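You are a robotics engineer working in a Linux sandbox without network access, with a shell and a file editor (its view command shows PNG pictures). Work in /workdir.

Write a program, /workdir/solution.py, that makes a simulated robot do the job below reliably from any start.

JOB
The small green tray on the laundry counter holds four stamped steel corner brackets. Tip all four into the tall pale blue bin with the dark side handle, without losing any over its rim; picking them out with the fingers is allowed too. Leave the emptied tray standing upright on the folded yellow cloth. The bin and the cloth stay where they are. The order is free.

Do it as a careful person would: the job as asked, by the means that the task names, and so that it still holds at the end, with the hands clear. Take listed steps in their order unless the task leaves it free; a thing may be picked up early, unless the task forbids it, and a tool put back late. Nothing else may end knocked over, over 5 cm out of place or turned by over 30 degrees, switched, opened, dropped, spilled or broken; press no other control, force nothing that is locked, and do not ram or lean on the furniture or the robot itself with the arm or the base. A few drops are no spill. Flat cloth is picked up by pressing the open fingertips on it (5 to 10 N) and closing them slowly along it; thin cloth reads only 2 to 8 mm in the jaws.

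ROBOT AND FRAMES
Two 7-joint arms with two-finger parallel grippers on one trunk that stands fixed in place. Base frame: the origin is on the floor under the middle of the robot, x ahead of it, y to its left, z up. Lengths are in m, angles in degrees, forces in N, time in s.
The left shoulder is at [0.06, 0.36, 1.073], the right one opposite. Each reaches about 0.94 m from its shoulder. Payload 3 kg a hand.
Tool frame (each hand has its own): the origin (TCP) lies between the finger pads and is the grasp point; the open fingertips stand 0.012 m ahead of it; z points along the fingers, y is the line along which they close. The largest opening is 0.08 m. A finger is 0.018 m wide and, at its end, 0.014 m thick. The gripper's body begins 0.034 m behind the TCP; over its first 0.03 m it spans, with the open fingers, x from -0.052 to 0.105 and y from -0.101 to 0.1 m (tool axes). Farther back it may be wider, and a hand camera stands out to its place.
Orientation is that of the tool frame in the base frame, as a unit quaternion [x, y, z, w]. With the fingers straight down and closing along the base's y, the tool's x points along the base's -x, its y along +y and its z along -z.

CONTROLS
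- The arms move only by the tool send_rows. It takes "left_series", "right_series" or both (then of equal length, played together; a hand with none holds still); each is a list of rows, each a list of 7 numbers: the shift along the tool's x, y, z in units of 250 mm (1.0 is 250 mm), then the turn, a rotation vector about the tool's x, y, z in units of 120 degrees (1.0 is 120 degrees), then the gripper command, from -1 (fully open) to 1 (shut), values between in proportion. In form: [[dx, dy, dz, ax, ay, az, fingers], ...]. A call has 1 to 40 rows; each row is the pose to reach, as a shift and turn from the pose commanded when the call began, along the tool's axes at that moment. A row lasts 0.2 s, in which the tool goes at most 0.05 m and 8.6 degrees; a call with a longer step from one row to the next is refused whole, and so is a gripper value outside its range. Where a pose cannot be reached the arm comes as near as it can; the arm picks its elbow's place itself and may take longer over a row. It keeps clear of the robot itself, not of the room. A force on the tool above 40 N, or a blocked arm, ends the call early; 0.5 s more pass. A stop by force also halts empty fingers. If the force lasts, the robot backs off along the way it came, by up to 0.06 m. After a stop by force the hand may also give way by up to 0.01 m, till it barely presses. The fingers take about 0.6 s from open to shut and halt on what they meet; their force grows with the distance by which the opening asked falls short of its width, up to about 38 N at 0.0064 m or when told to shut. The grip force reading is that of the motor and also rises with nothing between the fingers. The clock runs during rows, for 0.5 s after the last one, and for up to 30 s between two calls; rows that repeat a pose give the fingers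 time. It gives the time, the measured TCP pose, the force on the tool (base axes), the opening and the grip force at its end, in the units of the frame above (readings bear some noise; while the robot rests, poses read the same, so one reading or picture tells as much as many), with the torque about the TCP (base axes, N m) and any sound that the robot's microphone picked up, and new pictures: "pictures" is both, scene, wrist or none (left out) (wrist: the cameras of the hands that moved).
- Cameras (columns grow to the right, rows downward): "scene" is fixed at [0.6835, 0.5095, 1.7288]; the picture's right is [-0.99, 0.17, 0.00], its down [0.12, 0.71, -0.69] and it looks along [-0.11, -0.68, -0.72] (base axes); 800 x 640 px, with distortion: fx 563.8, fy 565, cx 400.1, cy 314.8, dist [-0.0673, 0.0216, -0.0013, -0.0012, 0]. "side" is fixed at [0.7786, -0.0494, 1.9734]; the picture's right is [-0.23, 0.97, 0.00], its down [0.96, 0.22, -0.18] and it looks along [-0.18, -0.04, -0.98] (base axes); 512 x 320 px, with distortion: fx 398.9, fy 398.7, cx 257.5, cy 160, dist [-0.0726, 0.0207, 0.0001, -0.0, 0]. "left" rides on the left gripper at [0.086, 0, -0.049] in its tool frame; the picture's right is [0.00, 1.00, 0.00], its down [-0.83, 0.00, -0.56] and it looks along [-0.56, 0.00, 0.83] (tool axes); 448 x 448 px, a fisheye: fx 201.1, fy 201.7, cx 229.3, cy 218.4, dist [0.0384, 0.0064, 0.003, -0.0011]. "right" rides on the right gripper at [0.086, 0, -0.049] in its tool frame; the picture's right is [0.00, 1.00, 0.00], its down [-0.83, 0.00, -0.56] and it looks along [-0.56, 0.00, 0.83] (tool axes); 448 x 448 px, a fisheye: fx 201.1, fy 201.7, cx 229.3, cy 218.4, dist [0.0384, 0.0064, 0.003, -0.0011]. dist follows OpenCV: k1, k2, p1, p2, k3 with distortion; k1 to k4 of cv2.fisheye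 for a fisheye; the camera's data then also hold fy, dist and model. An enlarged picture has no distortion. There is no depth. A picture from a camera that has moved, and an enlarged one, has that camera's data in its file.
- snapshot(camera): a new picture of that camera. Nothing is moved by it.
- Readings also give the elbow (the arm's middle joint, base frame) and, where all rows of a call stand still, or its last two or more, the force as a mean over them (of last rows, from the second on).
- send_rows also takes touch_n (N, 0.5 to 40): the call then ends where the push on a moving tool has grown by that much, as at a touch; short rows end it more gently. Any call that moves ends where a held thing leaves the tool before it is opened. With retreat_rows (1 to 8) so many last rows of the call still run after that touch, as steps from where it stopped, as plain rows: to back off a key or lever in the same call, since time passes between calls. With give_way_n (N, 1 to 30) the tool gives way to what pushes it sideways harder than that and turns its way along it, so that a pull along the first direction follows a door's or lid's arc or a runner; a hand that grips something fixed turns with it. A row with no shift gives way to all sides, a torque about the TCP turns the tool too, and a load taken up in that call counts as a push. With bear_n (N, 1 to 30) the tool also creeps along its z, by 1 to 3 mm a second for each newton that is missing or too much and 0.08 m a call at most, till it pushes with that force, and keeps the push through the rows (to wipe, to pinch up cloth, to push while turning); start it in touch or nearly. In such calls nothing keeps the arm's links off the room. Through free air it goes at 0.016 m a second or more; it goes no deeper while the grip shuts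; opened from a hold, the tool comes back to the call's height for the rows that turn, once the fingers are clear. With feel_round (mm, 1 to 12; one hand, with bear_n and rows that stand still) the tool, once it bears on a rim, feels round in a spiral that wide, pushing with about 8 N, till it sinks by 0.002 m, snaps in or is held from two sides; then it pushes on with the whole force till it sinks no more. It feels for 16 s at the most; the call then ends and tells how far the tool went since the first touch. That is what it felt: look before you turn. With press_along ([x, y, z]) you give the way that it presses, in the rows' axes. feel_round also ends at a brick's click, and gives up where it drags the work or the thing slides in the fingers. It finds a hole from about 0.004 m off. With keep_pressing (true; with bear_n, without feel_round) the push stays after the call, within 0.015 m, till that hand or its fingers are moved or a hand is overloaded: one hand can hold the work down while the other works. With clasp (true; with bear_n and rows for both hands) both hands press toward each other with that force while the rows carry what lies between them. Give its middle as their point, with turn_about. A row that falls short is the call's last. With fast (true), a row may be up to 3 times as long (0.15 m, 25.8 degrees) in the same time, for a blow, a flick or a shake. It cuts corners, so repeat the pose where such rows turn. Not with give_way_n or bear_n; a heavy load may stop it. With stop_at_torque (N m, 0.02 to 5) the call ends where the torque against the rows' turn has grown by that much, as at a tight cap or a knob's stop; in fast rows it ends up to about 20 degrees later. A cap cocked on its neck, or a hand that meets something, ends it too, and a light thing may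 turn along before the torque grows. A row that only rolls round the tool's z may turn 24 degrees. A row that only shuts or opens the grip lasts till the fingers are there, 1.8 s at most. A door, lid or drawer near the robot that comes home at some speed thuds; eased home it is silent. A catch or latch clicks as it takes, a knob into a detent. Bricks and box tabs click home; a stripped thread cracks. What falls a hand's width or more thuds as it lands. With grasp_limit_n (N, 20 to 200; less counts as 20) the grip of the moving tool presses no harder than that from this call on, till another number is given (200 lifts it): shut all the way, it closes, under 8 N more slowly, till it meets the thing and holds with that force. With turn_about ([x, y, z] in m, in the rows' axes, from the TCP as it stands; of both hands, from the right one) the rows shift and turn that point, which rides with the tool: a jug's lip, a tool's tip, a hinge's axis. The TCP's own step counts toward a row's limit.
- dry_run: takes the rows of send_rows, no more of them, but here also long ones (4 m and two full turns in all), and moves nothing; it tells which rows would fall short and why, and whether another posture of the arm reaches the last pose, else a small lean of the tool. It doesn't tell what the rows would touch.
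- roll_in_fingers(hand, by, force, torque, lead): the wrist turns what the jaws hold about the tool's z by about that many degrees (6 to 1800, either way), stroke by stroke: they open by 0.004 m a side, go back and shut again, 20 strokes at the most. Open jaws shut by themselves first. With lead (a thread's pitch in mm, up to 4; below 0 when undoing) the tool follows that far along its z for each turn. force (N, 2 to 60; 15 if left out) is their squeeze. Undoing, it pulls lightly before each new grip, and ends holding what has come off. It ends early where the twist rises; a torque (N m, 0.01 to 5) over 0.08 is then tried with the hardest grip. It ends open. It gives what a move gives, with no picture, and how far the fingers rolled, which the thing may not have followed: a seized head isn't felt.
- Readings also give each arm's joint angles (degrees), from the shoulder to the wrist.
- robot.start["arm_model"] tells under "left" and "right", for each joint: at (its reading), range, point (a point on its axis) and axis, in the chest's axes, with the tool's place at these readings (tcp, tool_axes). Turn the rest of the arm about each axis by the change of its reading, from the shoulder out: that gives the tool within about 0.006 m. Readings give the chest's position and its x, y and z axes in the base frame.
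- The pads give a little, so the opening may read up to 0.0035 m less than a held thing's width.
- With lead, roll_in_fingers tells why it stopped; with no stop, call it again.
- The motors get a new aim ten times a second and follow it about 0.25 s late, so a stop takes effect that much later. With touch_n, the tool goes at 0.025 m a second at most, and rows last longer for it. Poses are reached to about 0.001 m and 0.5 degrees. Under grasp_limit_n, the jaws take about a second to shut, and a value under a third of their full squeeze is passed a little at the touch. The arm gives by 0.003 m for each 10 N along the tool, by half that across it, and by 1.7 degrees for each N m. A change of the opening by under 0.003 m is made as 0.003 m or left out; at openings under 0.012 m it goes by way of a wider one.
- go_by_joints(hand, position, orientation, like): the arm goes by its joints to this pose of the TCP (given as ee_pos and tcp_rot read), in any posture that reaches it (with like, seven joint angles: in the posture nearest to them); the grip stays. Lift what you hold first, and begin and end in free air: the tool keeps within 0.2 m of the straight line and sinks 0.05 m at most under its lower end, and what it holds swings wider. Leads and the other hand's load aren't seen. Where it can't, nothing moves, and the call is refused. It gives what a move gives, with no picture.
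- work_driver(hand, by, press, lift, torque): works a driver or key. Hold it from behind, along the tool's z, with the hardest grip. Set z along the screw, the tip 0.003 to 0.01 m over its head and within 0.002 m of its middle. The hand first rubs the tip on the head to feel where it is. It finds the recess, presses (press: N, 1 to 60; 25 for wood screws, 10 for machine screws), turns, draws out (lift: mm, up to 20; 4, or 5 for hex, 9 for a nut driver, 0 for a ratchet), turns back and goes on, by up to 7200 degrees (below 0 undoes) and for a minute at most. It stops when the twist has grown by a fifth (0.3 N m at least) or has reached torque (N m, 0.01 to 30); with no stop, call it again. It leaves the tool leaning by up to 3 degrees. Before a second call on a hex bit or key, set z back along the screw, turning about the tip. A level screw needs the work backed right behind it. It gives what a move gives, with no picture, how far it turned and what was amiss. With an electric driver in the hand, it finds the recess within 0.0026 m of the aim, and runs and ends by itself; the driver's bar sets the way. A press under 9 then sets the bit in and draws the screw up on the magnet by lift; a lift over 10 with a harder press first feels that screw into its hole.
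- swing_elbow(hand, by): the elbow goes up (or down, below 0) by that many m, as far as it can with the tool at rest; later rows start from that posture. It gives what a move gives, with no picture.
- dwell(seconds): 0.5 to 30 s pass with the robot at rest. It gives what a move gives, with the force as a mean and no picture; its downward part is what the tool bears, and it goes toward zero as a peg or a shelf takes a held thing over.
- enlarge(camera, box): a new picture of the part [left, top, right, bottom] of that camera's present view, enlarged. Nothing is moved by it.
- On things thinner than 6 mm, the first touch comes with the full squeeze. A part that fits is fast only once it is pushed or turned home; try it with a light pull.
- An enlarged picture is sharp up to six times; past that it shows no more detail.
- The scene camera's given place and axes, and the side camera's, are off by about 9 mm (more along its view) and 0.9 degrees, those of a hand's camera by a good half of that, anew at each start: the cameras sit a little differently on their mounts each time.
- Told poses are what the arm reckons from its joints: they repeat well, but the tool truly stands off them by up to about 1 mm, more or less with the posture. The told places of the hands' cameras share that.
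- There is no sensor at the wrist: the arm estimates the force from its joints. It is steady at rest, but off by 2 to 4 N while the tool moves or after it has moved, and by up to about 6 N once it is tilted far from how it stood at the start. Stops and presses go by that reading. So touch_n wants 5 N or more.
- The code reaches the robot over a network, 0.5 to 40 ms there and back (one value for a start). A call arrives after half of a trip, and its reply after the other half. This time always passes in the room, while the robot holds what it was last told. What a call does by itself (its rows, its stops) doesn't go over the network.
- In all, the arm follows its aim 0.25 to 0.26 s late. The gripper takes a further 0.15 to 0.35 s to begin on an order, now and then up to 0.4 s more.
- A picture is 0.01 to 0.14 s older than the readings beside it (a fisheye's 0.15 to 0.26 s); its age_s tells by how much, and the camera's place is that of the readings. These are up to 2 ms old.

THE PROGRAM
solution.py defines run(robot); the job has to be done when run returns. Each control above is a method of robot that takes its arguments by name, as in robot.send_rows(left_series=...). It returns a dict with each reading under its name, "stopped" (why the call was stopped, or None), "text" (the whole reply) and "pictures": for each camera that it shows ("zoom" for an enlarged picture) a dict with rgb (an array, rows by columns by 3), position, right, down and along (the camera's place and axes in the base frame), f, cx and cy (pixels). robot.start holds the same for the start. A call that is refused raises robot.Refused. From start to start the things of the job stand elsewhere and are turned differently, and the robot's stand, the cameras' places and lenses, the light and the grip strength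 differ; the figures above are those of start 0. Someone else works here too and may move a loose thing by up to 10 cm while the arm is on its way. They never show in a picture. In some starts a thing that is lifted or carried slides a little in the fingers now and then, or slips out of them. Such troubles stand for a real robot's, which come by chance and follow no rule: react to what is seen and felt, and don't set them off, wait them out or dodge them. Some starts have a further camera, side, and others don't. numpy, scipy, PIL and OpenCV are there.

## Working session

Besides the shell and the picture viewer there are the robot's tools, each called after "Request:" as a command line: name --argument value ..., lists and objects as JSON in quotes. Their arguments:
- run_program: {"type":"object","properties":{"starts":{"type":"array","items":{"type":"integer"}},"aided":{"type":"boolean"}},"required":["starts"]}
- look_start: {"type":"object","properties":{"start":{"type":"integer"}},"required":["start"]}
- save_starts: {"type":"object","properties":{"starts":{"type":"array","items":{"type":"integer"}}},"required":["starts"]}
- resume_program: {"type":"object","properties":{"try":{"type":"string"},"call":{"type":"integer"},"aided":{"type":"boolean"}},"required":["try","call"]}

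Start 0 reads:
time_s: 0.0
left_ee_pos: [0.4591, 0.157, 1.3322]
left_tcp_rot: [0.0, 1.0, 0.0, 0.0]
left_force: [0.0, 0.0, 0.0]
left_ft_torque: [0.0, 0.0, 0.0]
left_gripper_width: 0.08
left_finger_force: 0.1
left_joint angles: [16.1, -16.2, 8.7, 97.2, 2.4, 98.7, 24.7]
left_elbow: [0.0468, 0.3512, 1.3991]
right_ee_pos: [0.4462, -0.1903, 1.3467]
right_tcp_rot: [-0.001, 1.0, -0.001, -0.001]
right_force: [0.0, 0.0, 0.0]
right_ft_torque: [0.0, 0.0, 0.0]
right_gripper_width: 0.08
right_finger_force: 0.1
right_joint angles: [11.7, -19.5, 9.1, 98.0, 3.0, 101.4, 20.7]
right_elbow: [0.029, -0.3529, 1.398]
chest position: [-0.0, 0.0002, 1.073]
chest axes: [[1.0, -0.0004, 0.0], [0.0004, 1.0, 0.0], [0.0, 0.0, 1.0]]
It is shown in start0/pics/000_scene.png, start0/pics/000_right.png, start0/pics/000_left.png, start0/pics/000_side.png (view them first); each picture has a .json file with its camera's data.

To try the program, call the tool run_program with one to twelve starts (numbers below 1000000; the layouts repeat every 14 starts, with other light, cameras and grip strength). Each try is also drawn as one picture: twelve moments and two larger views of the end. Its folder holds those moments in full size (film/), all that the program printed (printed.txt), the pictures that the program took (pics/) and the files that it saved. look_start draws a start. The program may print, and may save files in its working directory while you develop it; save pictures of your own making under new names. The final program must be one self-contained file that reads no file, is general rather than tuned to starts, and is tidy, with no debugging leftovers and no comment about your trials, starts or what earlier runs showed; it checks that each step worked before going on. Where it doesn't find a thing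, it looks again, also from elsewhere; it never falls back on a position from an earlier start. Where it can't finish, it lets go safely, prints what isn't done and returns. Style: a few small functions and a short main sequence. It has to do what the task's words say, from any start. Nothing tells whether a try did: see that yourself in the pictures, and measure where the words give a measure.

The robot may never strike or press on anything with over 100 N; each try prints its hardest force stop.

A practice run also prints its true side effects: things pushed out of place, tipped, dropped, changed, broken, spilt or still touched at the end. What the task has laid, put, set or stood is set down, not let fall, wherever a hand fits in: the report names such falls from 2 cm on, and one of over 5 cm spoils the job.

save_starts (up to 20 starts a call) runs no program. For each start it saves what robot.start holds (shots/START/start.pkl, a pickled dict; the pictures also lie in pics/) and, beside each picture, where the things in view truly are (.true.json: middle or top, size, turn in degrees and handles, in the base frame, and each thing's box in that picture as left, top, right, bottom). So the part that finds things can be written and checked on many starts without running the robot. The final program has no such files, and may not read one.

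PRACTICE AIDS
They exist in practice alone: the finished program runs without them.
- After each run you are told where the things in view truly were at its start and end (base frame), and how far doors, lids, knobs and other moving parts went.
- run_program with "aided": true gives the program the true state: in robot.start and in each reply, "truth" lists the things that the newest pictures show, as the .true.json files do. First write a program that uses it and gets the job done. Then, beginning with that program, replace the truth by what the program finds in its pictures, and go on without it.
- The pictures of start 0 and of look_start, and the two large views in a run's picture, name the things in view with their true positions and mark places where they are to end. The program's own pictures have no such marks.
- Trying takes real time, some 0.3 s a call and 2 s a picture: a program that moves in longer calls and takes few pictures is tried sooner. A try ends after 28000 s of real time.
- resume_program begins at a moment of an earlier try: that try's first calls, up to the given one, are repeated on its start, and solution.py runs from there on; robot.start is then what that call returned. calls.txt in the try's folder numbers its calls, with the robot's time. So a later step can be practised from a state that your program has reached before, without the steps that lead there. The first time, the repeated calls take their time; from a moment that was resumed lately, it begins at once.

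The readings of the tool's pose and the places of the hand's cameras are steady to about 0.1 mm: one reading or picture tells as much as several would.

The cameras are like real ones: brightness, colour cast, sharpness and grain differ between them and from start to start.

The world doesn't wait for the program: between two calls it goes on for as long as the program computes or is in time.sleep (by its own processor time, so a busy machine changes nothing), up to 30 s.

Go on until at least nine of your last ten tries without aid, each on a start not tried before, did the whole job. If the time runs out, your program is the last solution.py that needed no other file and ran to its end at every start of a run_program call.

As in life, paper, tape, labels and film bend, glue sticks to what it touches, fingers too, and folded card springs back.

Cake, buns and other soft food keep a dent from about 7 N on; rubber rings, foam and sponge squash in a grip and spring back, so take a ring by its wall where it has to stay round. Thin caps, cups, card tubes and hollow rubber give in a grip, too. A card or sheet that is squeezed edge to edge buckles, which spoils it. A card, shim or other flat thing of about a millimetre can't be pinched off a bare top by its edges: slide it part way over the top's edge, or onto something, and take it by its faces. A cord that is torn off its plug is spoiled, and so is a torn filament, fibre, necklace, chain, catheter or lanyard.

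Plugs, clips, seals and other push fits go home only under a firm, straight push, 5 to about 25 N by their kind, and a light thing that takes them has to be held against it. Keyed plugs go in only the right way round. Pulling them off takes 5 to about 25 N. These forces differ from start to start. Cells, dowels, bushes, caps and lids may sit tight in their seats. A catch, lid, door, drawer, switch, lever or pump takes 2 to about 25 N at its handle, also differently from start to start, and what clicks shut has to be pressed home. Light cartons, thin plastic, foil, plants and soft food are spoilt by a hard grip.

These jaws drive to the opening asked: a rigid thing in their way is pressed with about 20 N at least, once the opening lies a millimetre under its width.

```bash
cd /workdir; ls -laR . | head -60; cat start0/pics/*.json; nproc; free -g; python3 -c "import cv2, scipy, numpy, sys; print(cv2.__version__, scipy.__version__, numpy.__version__, sys.version)"; pip list 2>/dev/null
```

```text
.:
total 16
drwxr-xr-x  4 agent agent 4096 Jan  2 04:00 .
drwxr-xr-x 22 root  root  4096 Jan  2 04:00 ..
drwxr-xr-x  2 agent agent 4096 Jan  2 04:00 pics
drwxr-xr-x  3 agent agent 4096 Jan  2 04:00 start0

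./pics:
total 8
drwxr-xr-x 2 agent agent 4096 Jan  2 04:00 .
drwxr-xr-x 4 agent agent 4096 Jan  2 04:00 ..

./start0:
total 12
drwxr-xr-x 3 agent agent 4096 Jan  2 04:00 .
drwxr-xr-x 4 agent agent 4096 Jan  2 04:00 ..
drwxr-xr-x 2 agent agent 4096 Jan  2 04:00 pics

./start0/pics:
total 1492
drwxr-xr-x 2 agent agent   4096 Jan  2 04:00 .
drwxr-xr-x 3 agent agent   4096 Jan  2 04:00 ..
-rw-r--r-- 1 agent agent    272 Jan  1  1970 000_left.json
-rw-r--r-- 1 agent agent 251724 Jan  1  1970 000_left.png
-rw-r--r-- 1 agent agent    271 Jan  1  1970 000_right.json
-rw-r--r-- 1 agent agent 276145 Jan  1  1970 000_right.png
-rw-r--r-- 1 agent agent    278 Jan  1  1970 000_scene.json
-rw-r--r-- 1 agent agent 708497 Jan  1  1970 000_scene.png
-rw-r--r-- 1 agent agent    275 Jan  1  1970 000_side.json
-rw-r--r-- 1 agent agent 259644 Jan  1  1970 000_side.png
{"position": [0.3731, 0.1569, 1.3803], "right": [0.0006, 1.0, -0.0004], "down": [0.8277, -0.0002, 0.5611], "along": [0.5611, -0.0007, -0.8277], "f": 201.1, "cx": 229.3, "cy": 218.4, "fy": 201.7, "dist": [0.0384, 0.0064, 0.003, -0.0011], "model": "fisheye", "age_s": 0.174}{"position": [0.3597, -0.1909, 1.3959], "right": [-0.0013, 1.0, -0.0014], "down": [0.829, 0.0018, 0.5592], "along": [0.5592, -0.0005, -0.829], "f": 201.1, "cx": 229.3, "cy": 218.4, "fy": 201.7, "dist": [0.0384, 0.0064, 0.003, -0.0011], "model": "fisheye", "age_s": 0.211}{"position": [0.6835, 0.5095, 1.7288], "right": [-0.9862, 0.1657, 0.0], "down": [0.1199, 0.7139, -0.6899], "along": [-0.1143, -0.6804, -0.7239], "f": 563.8, "cx": 400.1, "cy": 314.8, "fy": 565.0, "dist": [-0.0673, 0.0216, -0.0013, -0.0012, 0], "model": "radial", "age_s": 0.039}{"position": [0.7786, -0.0494, 1.9734], "right": [-0.2277, 0.9737, 0.0], "down": [0.9569, 0.2237, -0.1849], "along": [-0.1801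, -0.0421, -0.9828], "f": 398.9, "cx": 257.5, "cy": 160.0, "fy": 398.7, "dist": [-0.0726, 0.0207, 0.0001, -0.0, 0], "model": "radial", "age_s": 0.028}2
               total        used        free      shared  buff/cache   available
Mem:               3           0           3           0           0           3
Swap:              0           0           0
4.12.0 1.16.1 2.3.5 3.13.15 (main, Aug  5 2026, 12:25:43) [GCC 15.3.0]
```

View /workdir/start0/pics/000_scene.png

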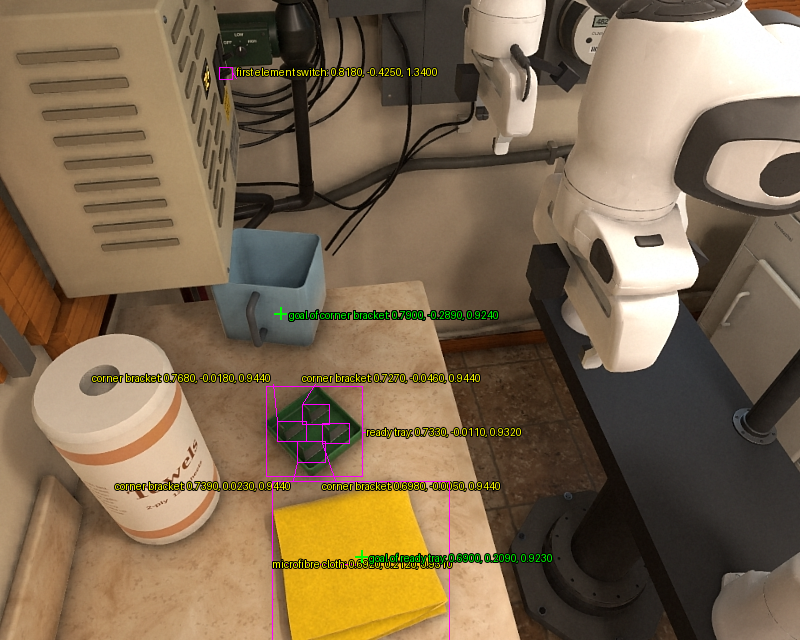

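View /workdir/start0/pics/000_right.png

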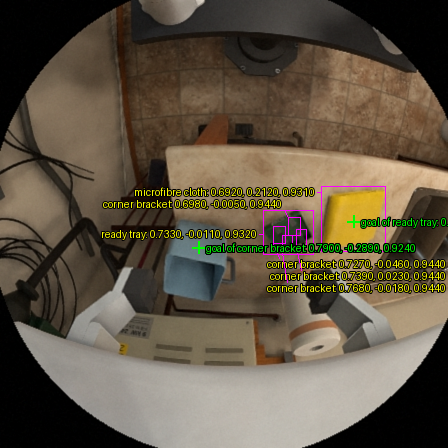

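View /workdir/start0/pics/000_left.png

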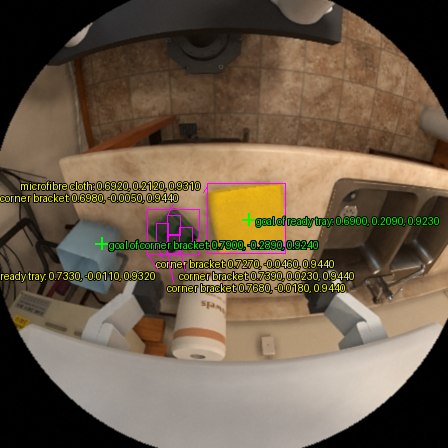

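View /workdir/start0/pics/000_side.png

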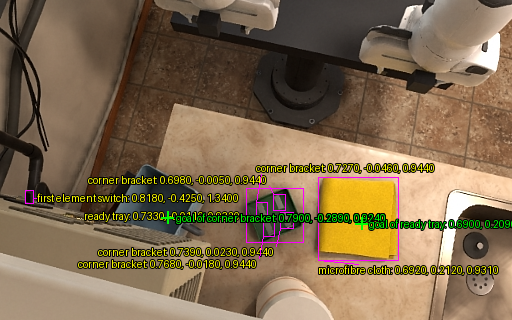

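Request:
save_starts --starts '[0,1,2,3,4,5,6,7,8,9,10,11,12,13]'

```text
shots/0: start.pkl, pics/000_scene.true.json, pics/000_right.true.json, pics/000_left.true.json, pics/000_side.true.json
shots/1: start.pkl, pics/000_scene.true.json, pics/000_right.true.json, pics/000_left.true.json, pics/000_side.true.json
shots/2: start.pkl, pics/000_scene.true.json, pics/000_right.true.json, pics/000_left.true.json, pics/000_side.true.json
shots/3: start.pkl, pics/000_scene.true.json, pics/000_right.true.json, pics/000_left.true.json, pics/000_side.true.json
shots/4: start.pkl, pics/000_scene.true.json, pics/000_right.true.json, pics/000_left.true.json, pics/000_side.true.json
shots/5: start.pkl, pics/000_scene.true.json, pics/000_right.true.json, pics/000_left.true.json, pics/000_side.true.json
shots/6: start.pkl, pics/000_scene.true.json, pics/000_right.true.json, pics/000_left.true.json, pics/000_side.true.json
shots/7: start.pkl, pics/000_scene.true.json, pics/000_right.true.json, pics/000_left.true.json, pics/000_side.true.json
shots/8: start.pkl, pics/000_scene.true.json, pics/000_right.true.json, pics/000_left.true.json, pics/000_side.true.json
shots/9: start.pkl, pics/000_scene.true.json, pics/000_right.true.json, pics/000_left.true.json, pics/000_side.true.json
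shots/10: start.pkl, pics/000_scene.true.json, pics/000_right.true.json, pics/000_left.true.json, pics/000_side.true.json
shots/11: start.pkl, pics/000_scene.true.json, pics/000_right.true.json, pics/000_left.true.json, pics/000_side.true.json
shots/12: start.pkl, pics/000_scene.true.json, pics/000_right.true.json, pics/000_left.true.json, pics/000_side.true.json
shots/13: start.pkl, pics/000_scene.true.json, pics/000_right.true.json, pics/000_left.true.json, pics/000_side.true.json
```

```bash
cd /workdir; ls shots/0 shots/0/pics shots/1/pics; for c in scene right left side; do echo; echo $c; cat shots/0/pics/000_$c.true.json; done; python3 -c "
import pickle,pprint
d=pickle.load(open('shots/0/start.pkl','rb'))
for k,v in d.items():
    if k=='pictures':
        for c,p in v.items(): print(c,{a:(b if a!='rgb' else b.shape) for a,b in p.items()})
    else: print(k, v)
"
```

```text
shots/0:
pics
start.pkl

shots/0/pics:
000_left.json
000_left.png
000_left.true.json
000_right.json
000_right.png
000_right.true.json
000_scene.json
000_scene.png
000_scene.true.json
000_side.json
000_side.png
000_side.true.json

shots/1/pics:
000_left.json
000_left.png
000_left.true.json
000_right.json
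000_right.png
000_right.true.json
000_scene.json
000_scene.png
000_scene.true.json
000_side.json
000_side.png
000_side.true.json

scene
{"time_s": 0.0, "things": [{"name": "corner bracket", "centre": [0.698, -0.005, 0.944], "size": [0.04, 0.016, 0.04], "yaw": -145.0, "tilt": 0, "foot_top_z": [0.924, 0.964], "box": [322, 423, 349, 443]}, {"name": "dehumidifier tank", "top": [0.79, -0.289, 0.924], "size": [0.164, 0.144], "yaw": 165.0}, {"name": "corner bracket", "centre": [0.727, -0.046, 0.944], "size": [0.04, 0.016, 0.04], "yaw": -145.0, "tilt": 0, "foot_top_z": [0.924, 0.964], "box": [302, 404, 329, 424]}, {"name": "corner bracket", "centre": [0.739, 0.023, 0.944], "size": [0.04, 0.016, 0.04], "yaw": -145.0, "tilt": 0, "foot_top_z": [0.924, 0.964], "box": [297, 441, 325, 462]}, {"name": "corner bracket", "centre": [0.768, -0.018, 0.944], "size": [0.04, 0.016, 0.04], "yaw": -145.0, "tilt": 0, "foot_top_z": [0.924, 0.964], "box": [277, 421, 306, 441]}, {"name": "ready tray", "centre": [0.733, -0.011, 0.932], "size": [0.12, 0.11, 0.025], "yaw": -55.0, "tilt": 0, "foot_top_z": [0.92, 0.945], "box": [266, 386, 362, 476]}, {"name": "microfibre cloth", "centre": [0.692, 0.212, 0.931], "corners": [[0.606, 0.099, 0.923], [0.8, 0.123, 0.923], [0.776, 0.321, 0.923], [0.579, 0.29, 0.923]], "top_z": 0.947, "own_corners": [[0.776, 0.321, 0.923], [0.766, 0.325, 0.928], [0.764, 0.324, 0.934], [0.778, 0.302, 0.941]], "lies_open": 0.28, "box": [272, 481, 449, 651]}, {"name": "first element switch", "centre": [0.818, -0.425, 1.34], "handles": [[0.812, -0.425, 1.343]], "moves": "turns", "axis": [0.0, 1.0, 0.0], "pivot": [0.83, -0.425, 1.335], "now": 50.0, "shut_open": [0.0, 50.0], "box": [219, 67, 232, 79]}]}
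right
{"time_s": 0.0, "things": [{"name": "corner bracket", "centre": [0.698, -0.005, 0.944], "size": [0.04, 0.016, 0.04], "yaw": -145.0, "tilt": 0, "foot_top_z": [0.924, 0.964], "box": [288, 217, 300, 235]}, {"name": "dehumidifier tank", "top": [0.79, -0.289, 0.924], "size": [0.164, 0.144], "yaw": 165.0}, {"name": "corner bracket", "centre": [0.727, -0.046, 0.944], "size": [0.04, 0.016, 0.04], "yaw": -145.0, "tilt": 0, "foot_top_z": [0.924, 0.964], "box": [273, 226, 285, 243]}, {"name": "corner bracket", "centre": [0.739, 0.023, 0.944], "size": [0.04, 0.016, 0.04], "yaw": -145.0, "tilt": 0, "foot_top_z": [0.924, 0.964], "box": [296, 229, 306, 246]}, {"name": "corner bracket", "centre": [0.768, -0.018, 0.944], "size": [0.04, 0.016, 0.04], "yaw": -145.0, "tilt": 0, "foot_top_z": [0.924, 0.964], "box": [282, 235, 292, 252]}, {"name": "ready tray", "centre": [0.733, -0.011, 0.932], "size": [0.12, 0.11, 0.025], "yaw": -55.0, "tilt": 0, "foot_top_z": [0.92, 0.945], "box": [263, 210, 313, 254]}, {"name": "microfibre cloth", "centre": [0.692, 0.212, 0.931], "corners": [[0.606, 0.099, 0.923], [0.8, 0.123, 0.923], [0.776, 0.321, 0.923], [0.579, 0.29, 0.923]], "top_z": 0.947, "own_corners": [[0.776, 0.321, 0.923], [0.766, 0.325, 0.928], [0.764, 0.324, 0.934], [0.778, 0.302, 0.941]], "lies_open": 0.28, "box": [321, 186, 385, 251]}, {"name": "first element switch", "centre": [0.818, -0.425, 1.34], "handles": [[0.812, -0.425, 1.343]], "moves": "turns", "axis": [0.0, 1.0, 0.0], "pivot": [0.83, -0.425, 1.335], "now": 50.0, "shut_open": [0.0, 50.0]}]}
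left
{"time_s": 0.0, "things": [{"name": "corner bracket", "centre": [0.698, -0.005, 0.944], "size": [0.04, 0.016, 0.04], "yaw": -145.0, "tilt": 0, "foot_top_z": [0.924, 0.964], "box": [167, 215, 180, 235]}, {"name": "dehumidifier tank", "top": [0.79, -0.289, 0.924], "size": [0.164, 0.144], "yaw": 165.0}, {"name": "corner bracket", "centre": [0.727, -0.046, 0.944], "size": [0.04, 0.016, 0.04], "yaw": -145.0, "tilt": 0, "foot_top_z": [0.924, 0.964], "box": [156, 223, 168, 242]}, {"name": "corner bracket", "centre": [0.739, 0.023, 0.944], "size": [0.04, 0.016, 0.04], "yaw": -145.0, "tilt": 0, "foot_top_z": [0.924, 0.964], "box": [179, 227, 192, 247]}, {"name": "corner bracket", "centre": [0.768, -0.018, 0.944], "size": [0.04, 0.016, 0.04], "yaw": -145.0, "tilt": 0, "foot_top_z": [0.924, 0.964], "box": [167, 234, 179, 253]}, {"name": "ready tray", "centre": [0.733, -0.011, 0.932], "size": [0.12, 0.11, 0.025], "yaw": -55.0, "tilt": 0, "foot_top_z": [0.92, 0.945], "box": [147, 209, 199, 254]}, {"name": "microfibre cloth", "centre": [0.692, 0.212, 0.931], "corners": [[0.606, 0.099, 0.923], [0.8, 0.123, 0.923], [0.776, 0.321, 0.923], [0.579, 0.29, 0.923]], "top_z": 0.947, "own_corners": [[0.776, 0.321, 0.923], [0.766, 0.325, 0.928], [0.764, 0.324, 0.934], [0.778, 0.302, 0.941]], "lies_open": 0.28, "box": [207, 183, 285, 253]}, {"name": "first element switch", "centre": [0.818, -0.425, 1.34], "handles": [[0.812, -0.425, 1.343]], "moves": "turns", "axis": [0.0, 1.0, 0.0], "pivot": [0.83, -0.425, 1.335], "now": 50.0, "shut_open": [0.0, 50.0]}]}
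side
{"time_s": 0.0, "things": [{"name": "corner bracket", "centre": [0.698, -0.005, 0.944], "size": [0.04, 0.016, 0.04], "yaw": -145.0, "tilt": 0, "foot_top_z": [0.924, 0.964], "box": [273, 194, 285, 210]}, {"name": "dehumidifier tank", "top": [0.79, -0.289, 0.924], "size": [0.164, 0.144], "yaw": 165.0}, {"name": "corner bracket", "centre": [0.727, -0.046, 0.944], "size": [0.04, 0.016, 0.04], "yaw": -145.0, "tilt": 0, "foot_top_z": [0.924, 0.964], "box": [256, 202, 267, 218]}, {"name": "corner bracket", "centre": [0.739, 0.023, 0.944], "size": [0.04, 0.016, 0.04], "yaw": -145.0, "tilt": 0, "foot_top_z": [0.924, 0.964], "box": [280, 212, 293, 228]}, {"name": "corner bracket", "centre": [0.768, -0.018, 0.944], "size": [0.04, 0.016, 0.04], "yaw": -145.0, "tilt": 0, "foot_top_z": [0.924, 0.964], "box": [263, 220, 274, 236]}, {"name": "ready tray", "centre": [0.733, -0.011, 0.932], "size": [0.12, 0.11, 0.025], "yaw": -55.0, "tilt": 0, "foot_top_z": [0.92, 0.945], "box": [246, 188, 303, 242]}, {"name": "microfibre cloth", "centre": [0.692, 0.212, 0.931], "corners": [[0.606, 0.099, 0.923], [0.8, 0.123, 0.923], [0.776, 0.321, 0.923], [0.579, 0.29, 0.923]], "top_z": 0.947, "own_corners": [[0.776, 0.321, 0.923], [0.766, 0.325, 0.928], [0.764, 0.324, 0.934], [0.778, 0.302, 0.941]], "lies_open": 0.28, "box": [318, 177, 398, 260]}, {"name": "first element switch", "centre": [0.818, -0.425, 1.34], "handles": [[0.812, -0.425, 1.343]], "moves": "turns", "axis": [0.0, 1.0, 0.0], "pivot": [0.83, -0.425, 1.335], "now": 50.0, "shut_open": [0.0, 50.0], "box": [25, 190, 33, 203]}]}stopped None
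text time_s: 0.0
left_ee_pos: [0.4591, 0.157, 1.3322]
left_tcp_rot: [0.0, 1.0, 0.0, 0.0]
left_force: [0.0, 0.0, 0.0]
left_ft_torque: [0.0, 0.0, 0.0]
left_gripper_width: 0.08
left_finger_force: 0.1
left_joint angles: [16.1, -16.2, 8.7, 97.2, 2.4, 98.7, 24.7]
left_elbow: [0.0468, 0.3512, 1.3991]
right_ee_pos: [0.4462, -0.1903, 1.3467]
right_tcp_rot: [-0.001, 1.0, -0.001, -0.001]
right_force: [0.0, 0.0, 0.0]
right_ft_torque: [0.0, 0.0, 0.0]
right_gripper_width: 0.08
right_finger_force: 0.1
right_joint angles: [11.7, -19.5, 9.1, 98.0, 3.0, 101.4, 20.7]
right_elbow: [0.029, -0.3529, 1.398]
chest position: [-0.0, 0.0002, 1.073]
chest axes: [[1.0, -0.0004, 0.0], [0.0004, 1.0, 0.0], [0.0, 0.0, 1.0]]
time_s 0.0
left_ee_pos [0.4591, 0.157, 1.3322]
left_tcp_rot [0.0, 1.0, 0.0, 0.0]
left_force [0.0, 0.0, 0.0]
left_ft_torque [0.0, 0.0, 0.0]
left_gripper_width 0.08
left_finger_force 0.1
left_joint angles [16.1, -16.2, 8.7, 97.2, 2.4, 98.7, 24.7]
left_elbow [0.0468, 0.3512, 1.3991]
right_ee_pos [0.4462, -0.1903, 1.3467]
right_tcp_rot [-0.001, 1.0, -0.001, -0.001]
right_force [0.0, 0.0, 0.0]
right_ft_torque [0.0, 0.0, 0.0]
right_gripper_width 0.08
right_finger_force 0.1
right_joint angles [11.7, -19.5, 9.1, 98.0, 3.0, 101.4, 20.7]
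right_elbow [0.029, -0.3529, 1.398]
chest position [-0.0, 0.0002, 1.073]
chest axes [[1.0, -0.0004, 0.0], [0.0004, 1.0, 0.0], [0.0, 0.0, 1.0]]
scene {'position': array([0.6835, 0.5095, 1.7288]), 'right': array([-0.9862,  0.1657,  0.    ]), 'down': array([ 0.1199,  0.7139, -0.6899]), 'along': array([-0.1143, -0.6804, -0.7239]), 'f': 563.8, 'cx': 400.1, 'cy': 314.8, 'fy': 565.0, 'dist': array([-0.0673,  0.0216, -0.0013, -0.0012,  0.    ]), 'model': 'radial', 'age_s': 0.039, 'rgb': (640, 800, 3)}
right {'position': array([ 0.3597, -0.1909,  1.3959]), 'right': array([-0.0013,  1.    , -0.0014]), 'down': array([0.829 , 0.0018, 0.5592]), 'along': array([ 5.592e-01, -5.000e-04, -8.290e-01]), 'f': 201.1, 'cx': 229.3, 'cy': 218.4, 'fy': 201.7, 'dist': array([ 0.0384,  0.0064,  0.003 , -0.0011]), 'model': 'fisheye', 'age_s': 0.211, 'rgb': (448, 448, 3)}
left {'position': array([0.3731, 0.1569, 1.3803]), 'right': array([ 6.e-04,  1.e+00, -4.e-04]), 'down': array([ 8.277e-01, -2.000e-04,  5.611e-01]), 'along': array([ 5.611e-01, -7.000e-04, -8.277e-01]), 'f': 201.1, 'cx': 229.3, 'cy': 218.4, 'fy': 201.7, 'dist': array([ 0.0384,  0.0064,  0.003 , -0.0011]), 'model': 'fisheye', 'age_s': 0.174, 'rgb': (448, 448, 3)}
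side {'position': array([ 0.7786, -0.0494,  1.9734]), 'right': array([-0.2277,  0.9737,  0.    ]), 'down': array([ 0.9569,  0.2237, -0.1849]), 'along': array([-0.1801, -0.0421, -0.9828]), 'f': 398.9, 'cx': 257.5, 'cy': 160.0, 'fy': 398.7, 'dist': array([-0.0726,  0.0207,  0.0001, -0.    ,  0.    ]), 'model': 'radial', 'age_s': 0.028, 'rgb': (320, 512, 3)}
arm_model {'left': {'at': [16.07, -16.17, 8.65, 97.23, 2.44, 98.74, 24.73], 'range': [[-164.0, 164.0], [-99.0, 99.0], [-164.0, 164.0], [6.0, 174.0], [-164.0, 164.0], [-33.0, 179.0], [-209.0, 119.0]], 'point': [[0.06, 0.36, 0.0], [0.06, 0.36, 0.0], [-0.0246, 0.3844, 0.3035], [0.0473, 0.3508, 0.3262], [0.3791, 0.1939, 0.4661], [0.3791, 0.1939, 0.4661], [0.459, 0.1571, 0.3592]], 'axis': [[0.0, 0.0, -1.0], [0.2768, 0.9609, 0.0], [0.2676, -0.0771, -0.9604], [0.4124, 0.91, 0.0419], [-0.8976, 0.4138, -0.1523], [0.4187, 0.9081, -0.0001], [-0.0003, 0.0003, 1.0]], 'slides': [False, False, False, False, False, False, False], 'tcp': [0.459, 0.157, 0.2592], 'tool_axes': [[-1.0, 0.0004, -0.0003], [0.0004, 1.0, -0.0003], [0.0003, -0.0003, -1.0]]}, 'right': {'at': [11.66, -19.53, 9.06, 98.01, 3.05, 101.42, 20.72], 'range': [[-164.0, 164.0], [-99.0, 99.0], [-164.0, 164.0], [6.0, 174.0], [-164.0, 164.0], [-33.0, 179.0], [-209.0, 119.0]], 'point': [[0.06, -0.36, 0.0], [0.06, -0.36, 0.0], [-0.0435, -0.3813, 0.2978], [0.0291, -0.3531, 0.3251], [0.3645, -0.2209, 0.481], [0.3645, -0.2209, 0.481], [0.4465, -0.1898, 0.3737]], 'axis': [[0.0, 0.0, 1.0], [-0.2021, 0.9794, 0.0], [-0.3275, -0.0676, 0.9424], [-0.345, 0.9371, -0.0527], [0.9167, 0.3484, 0.1956], [-0.3552, 0.9348, -0.0005], [-0.002, -0.0013, -1.0]], 'slides': [False, False, False, False, False, False, False], 'tcp': [0.4463, -0.1899, 0.2737], 'tool_axes': [[-1.0, -0.0015, 0.0021], [-0.0015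, 1.0, -0.0013], [-0.002, -0.0013, -1.0]]}}
```

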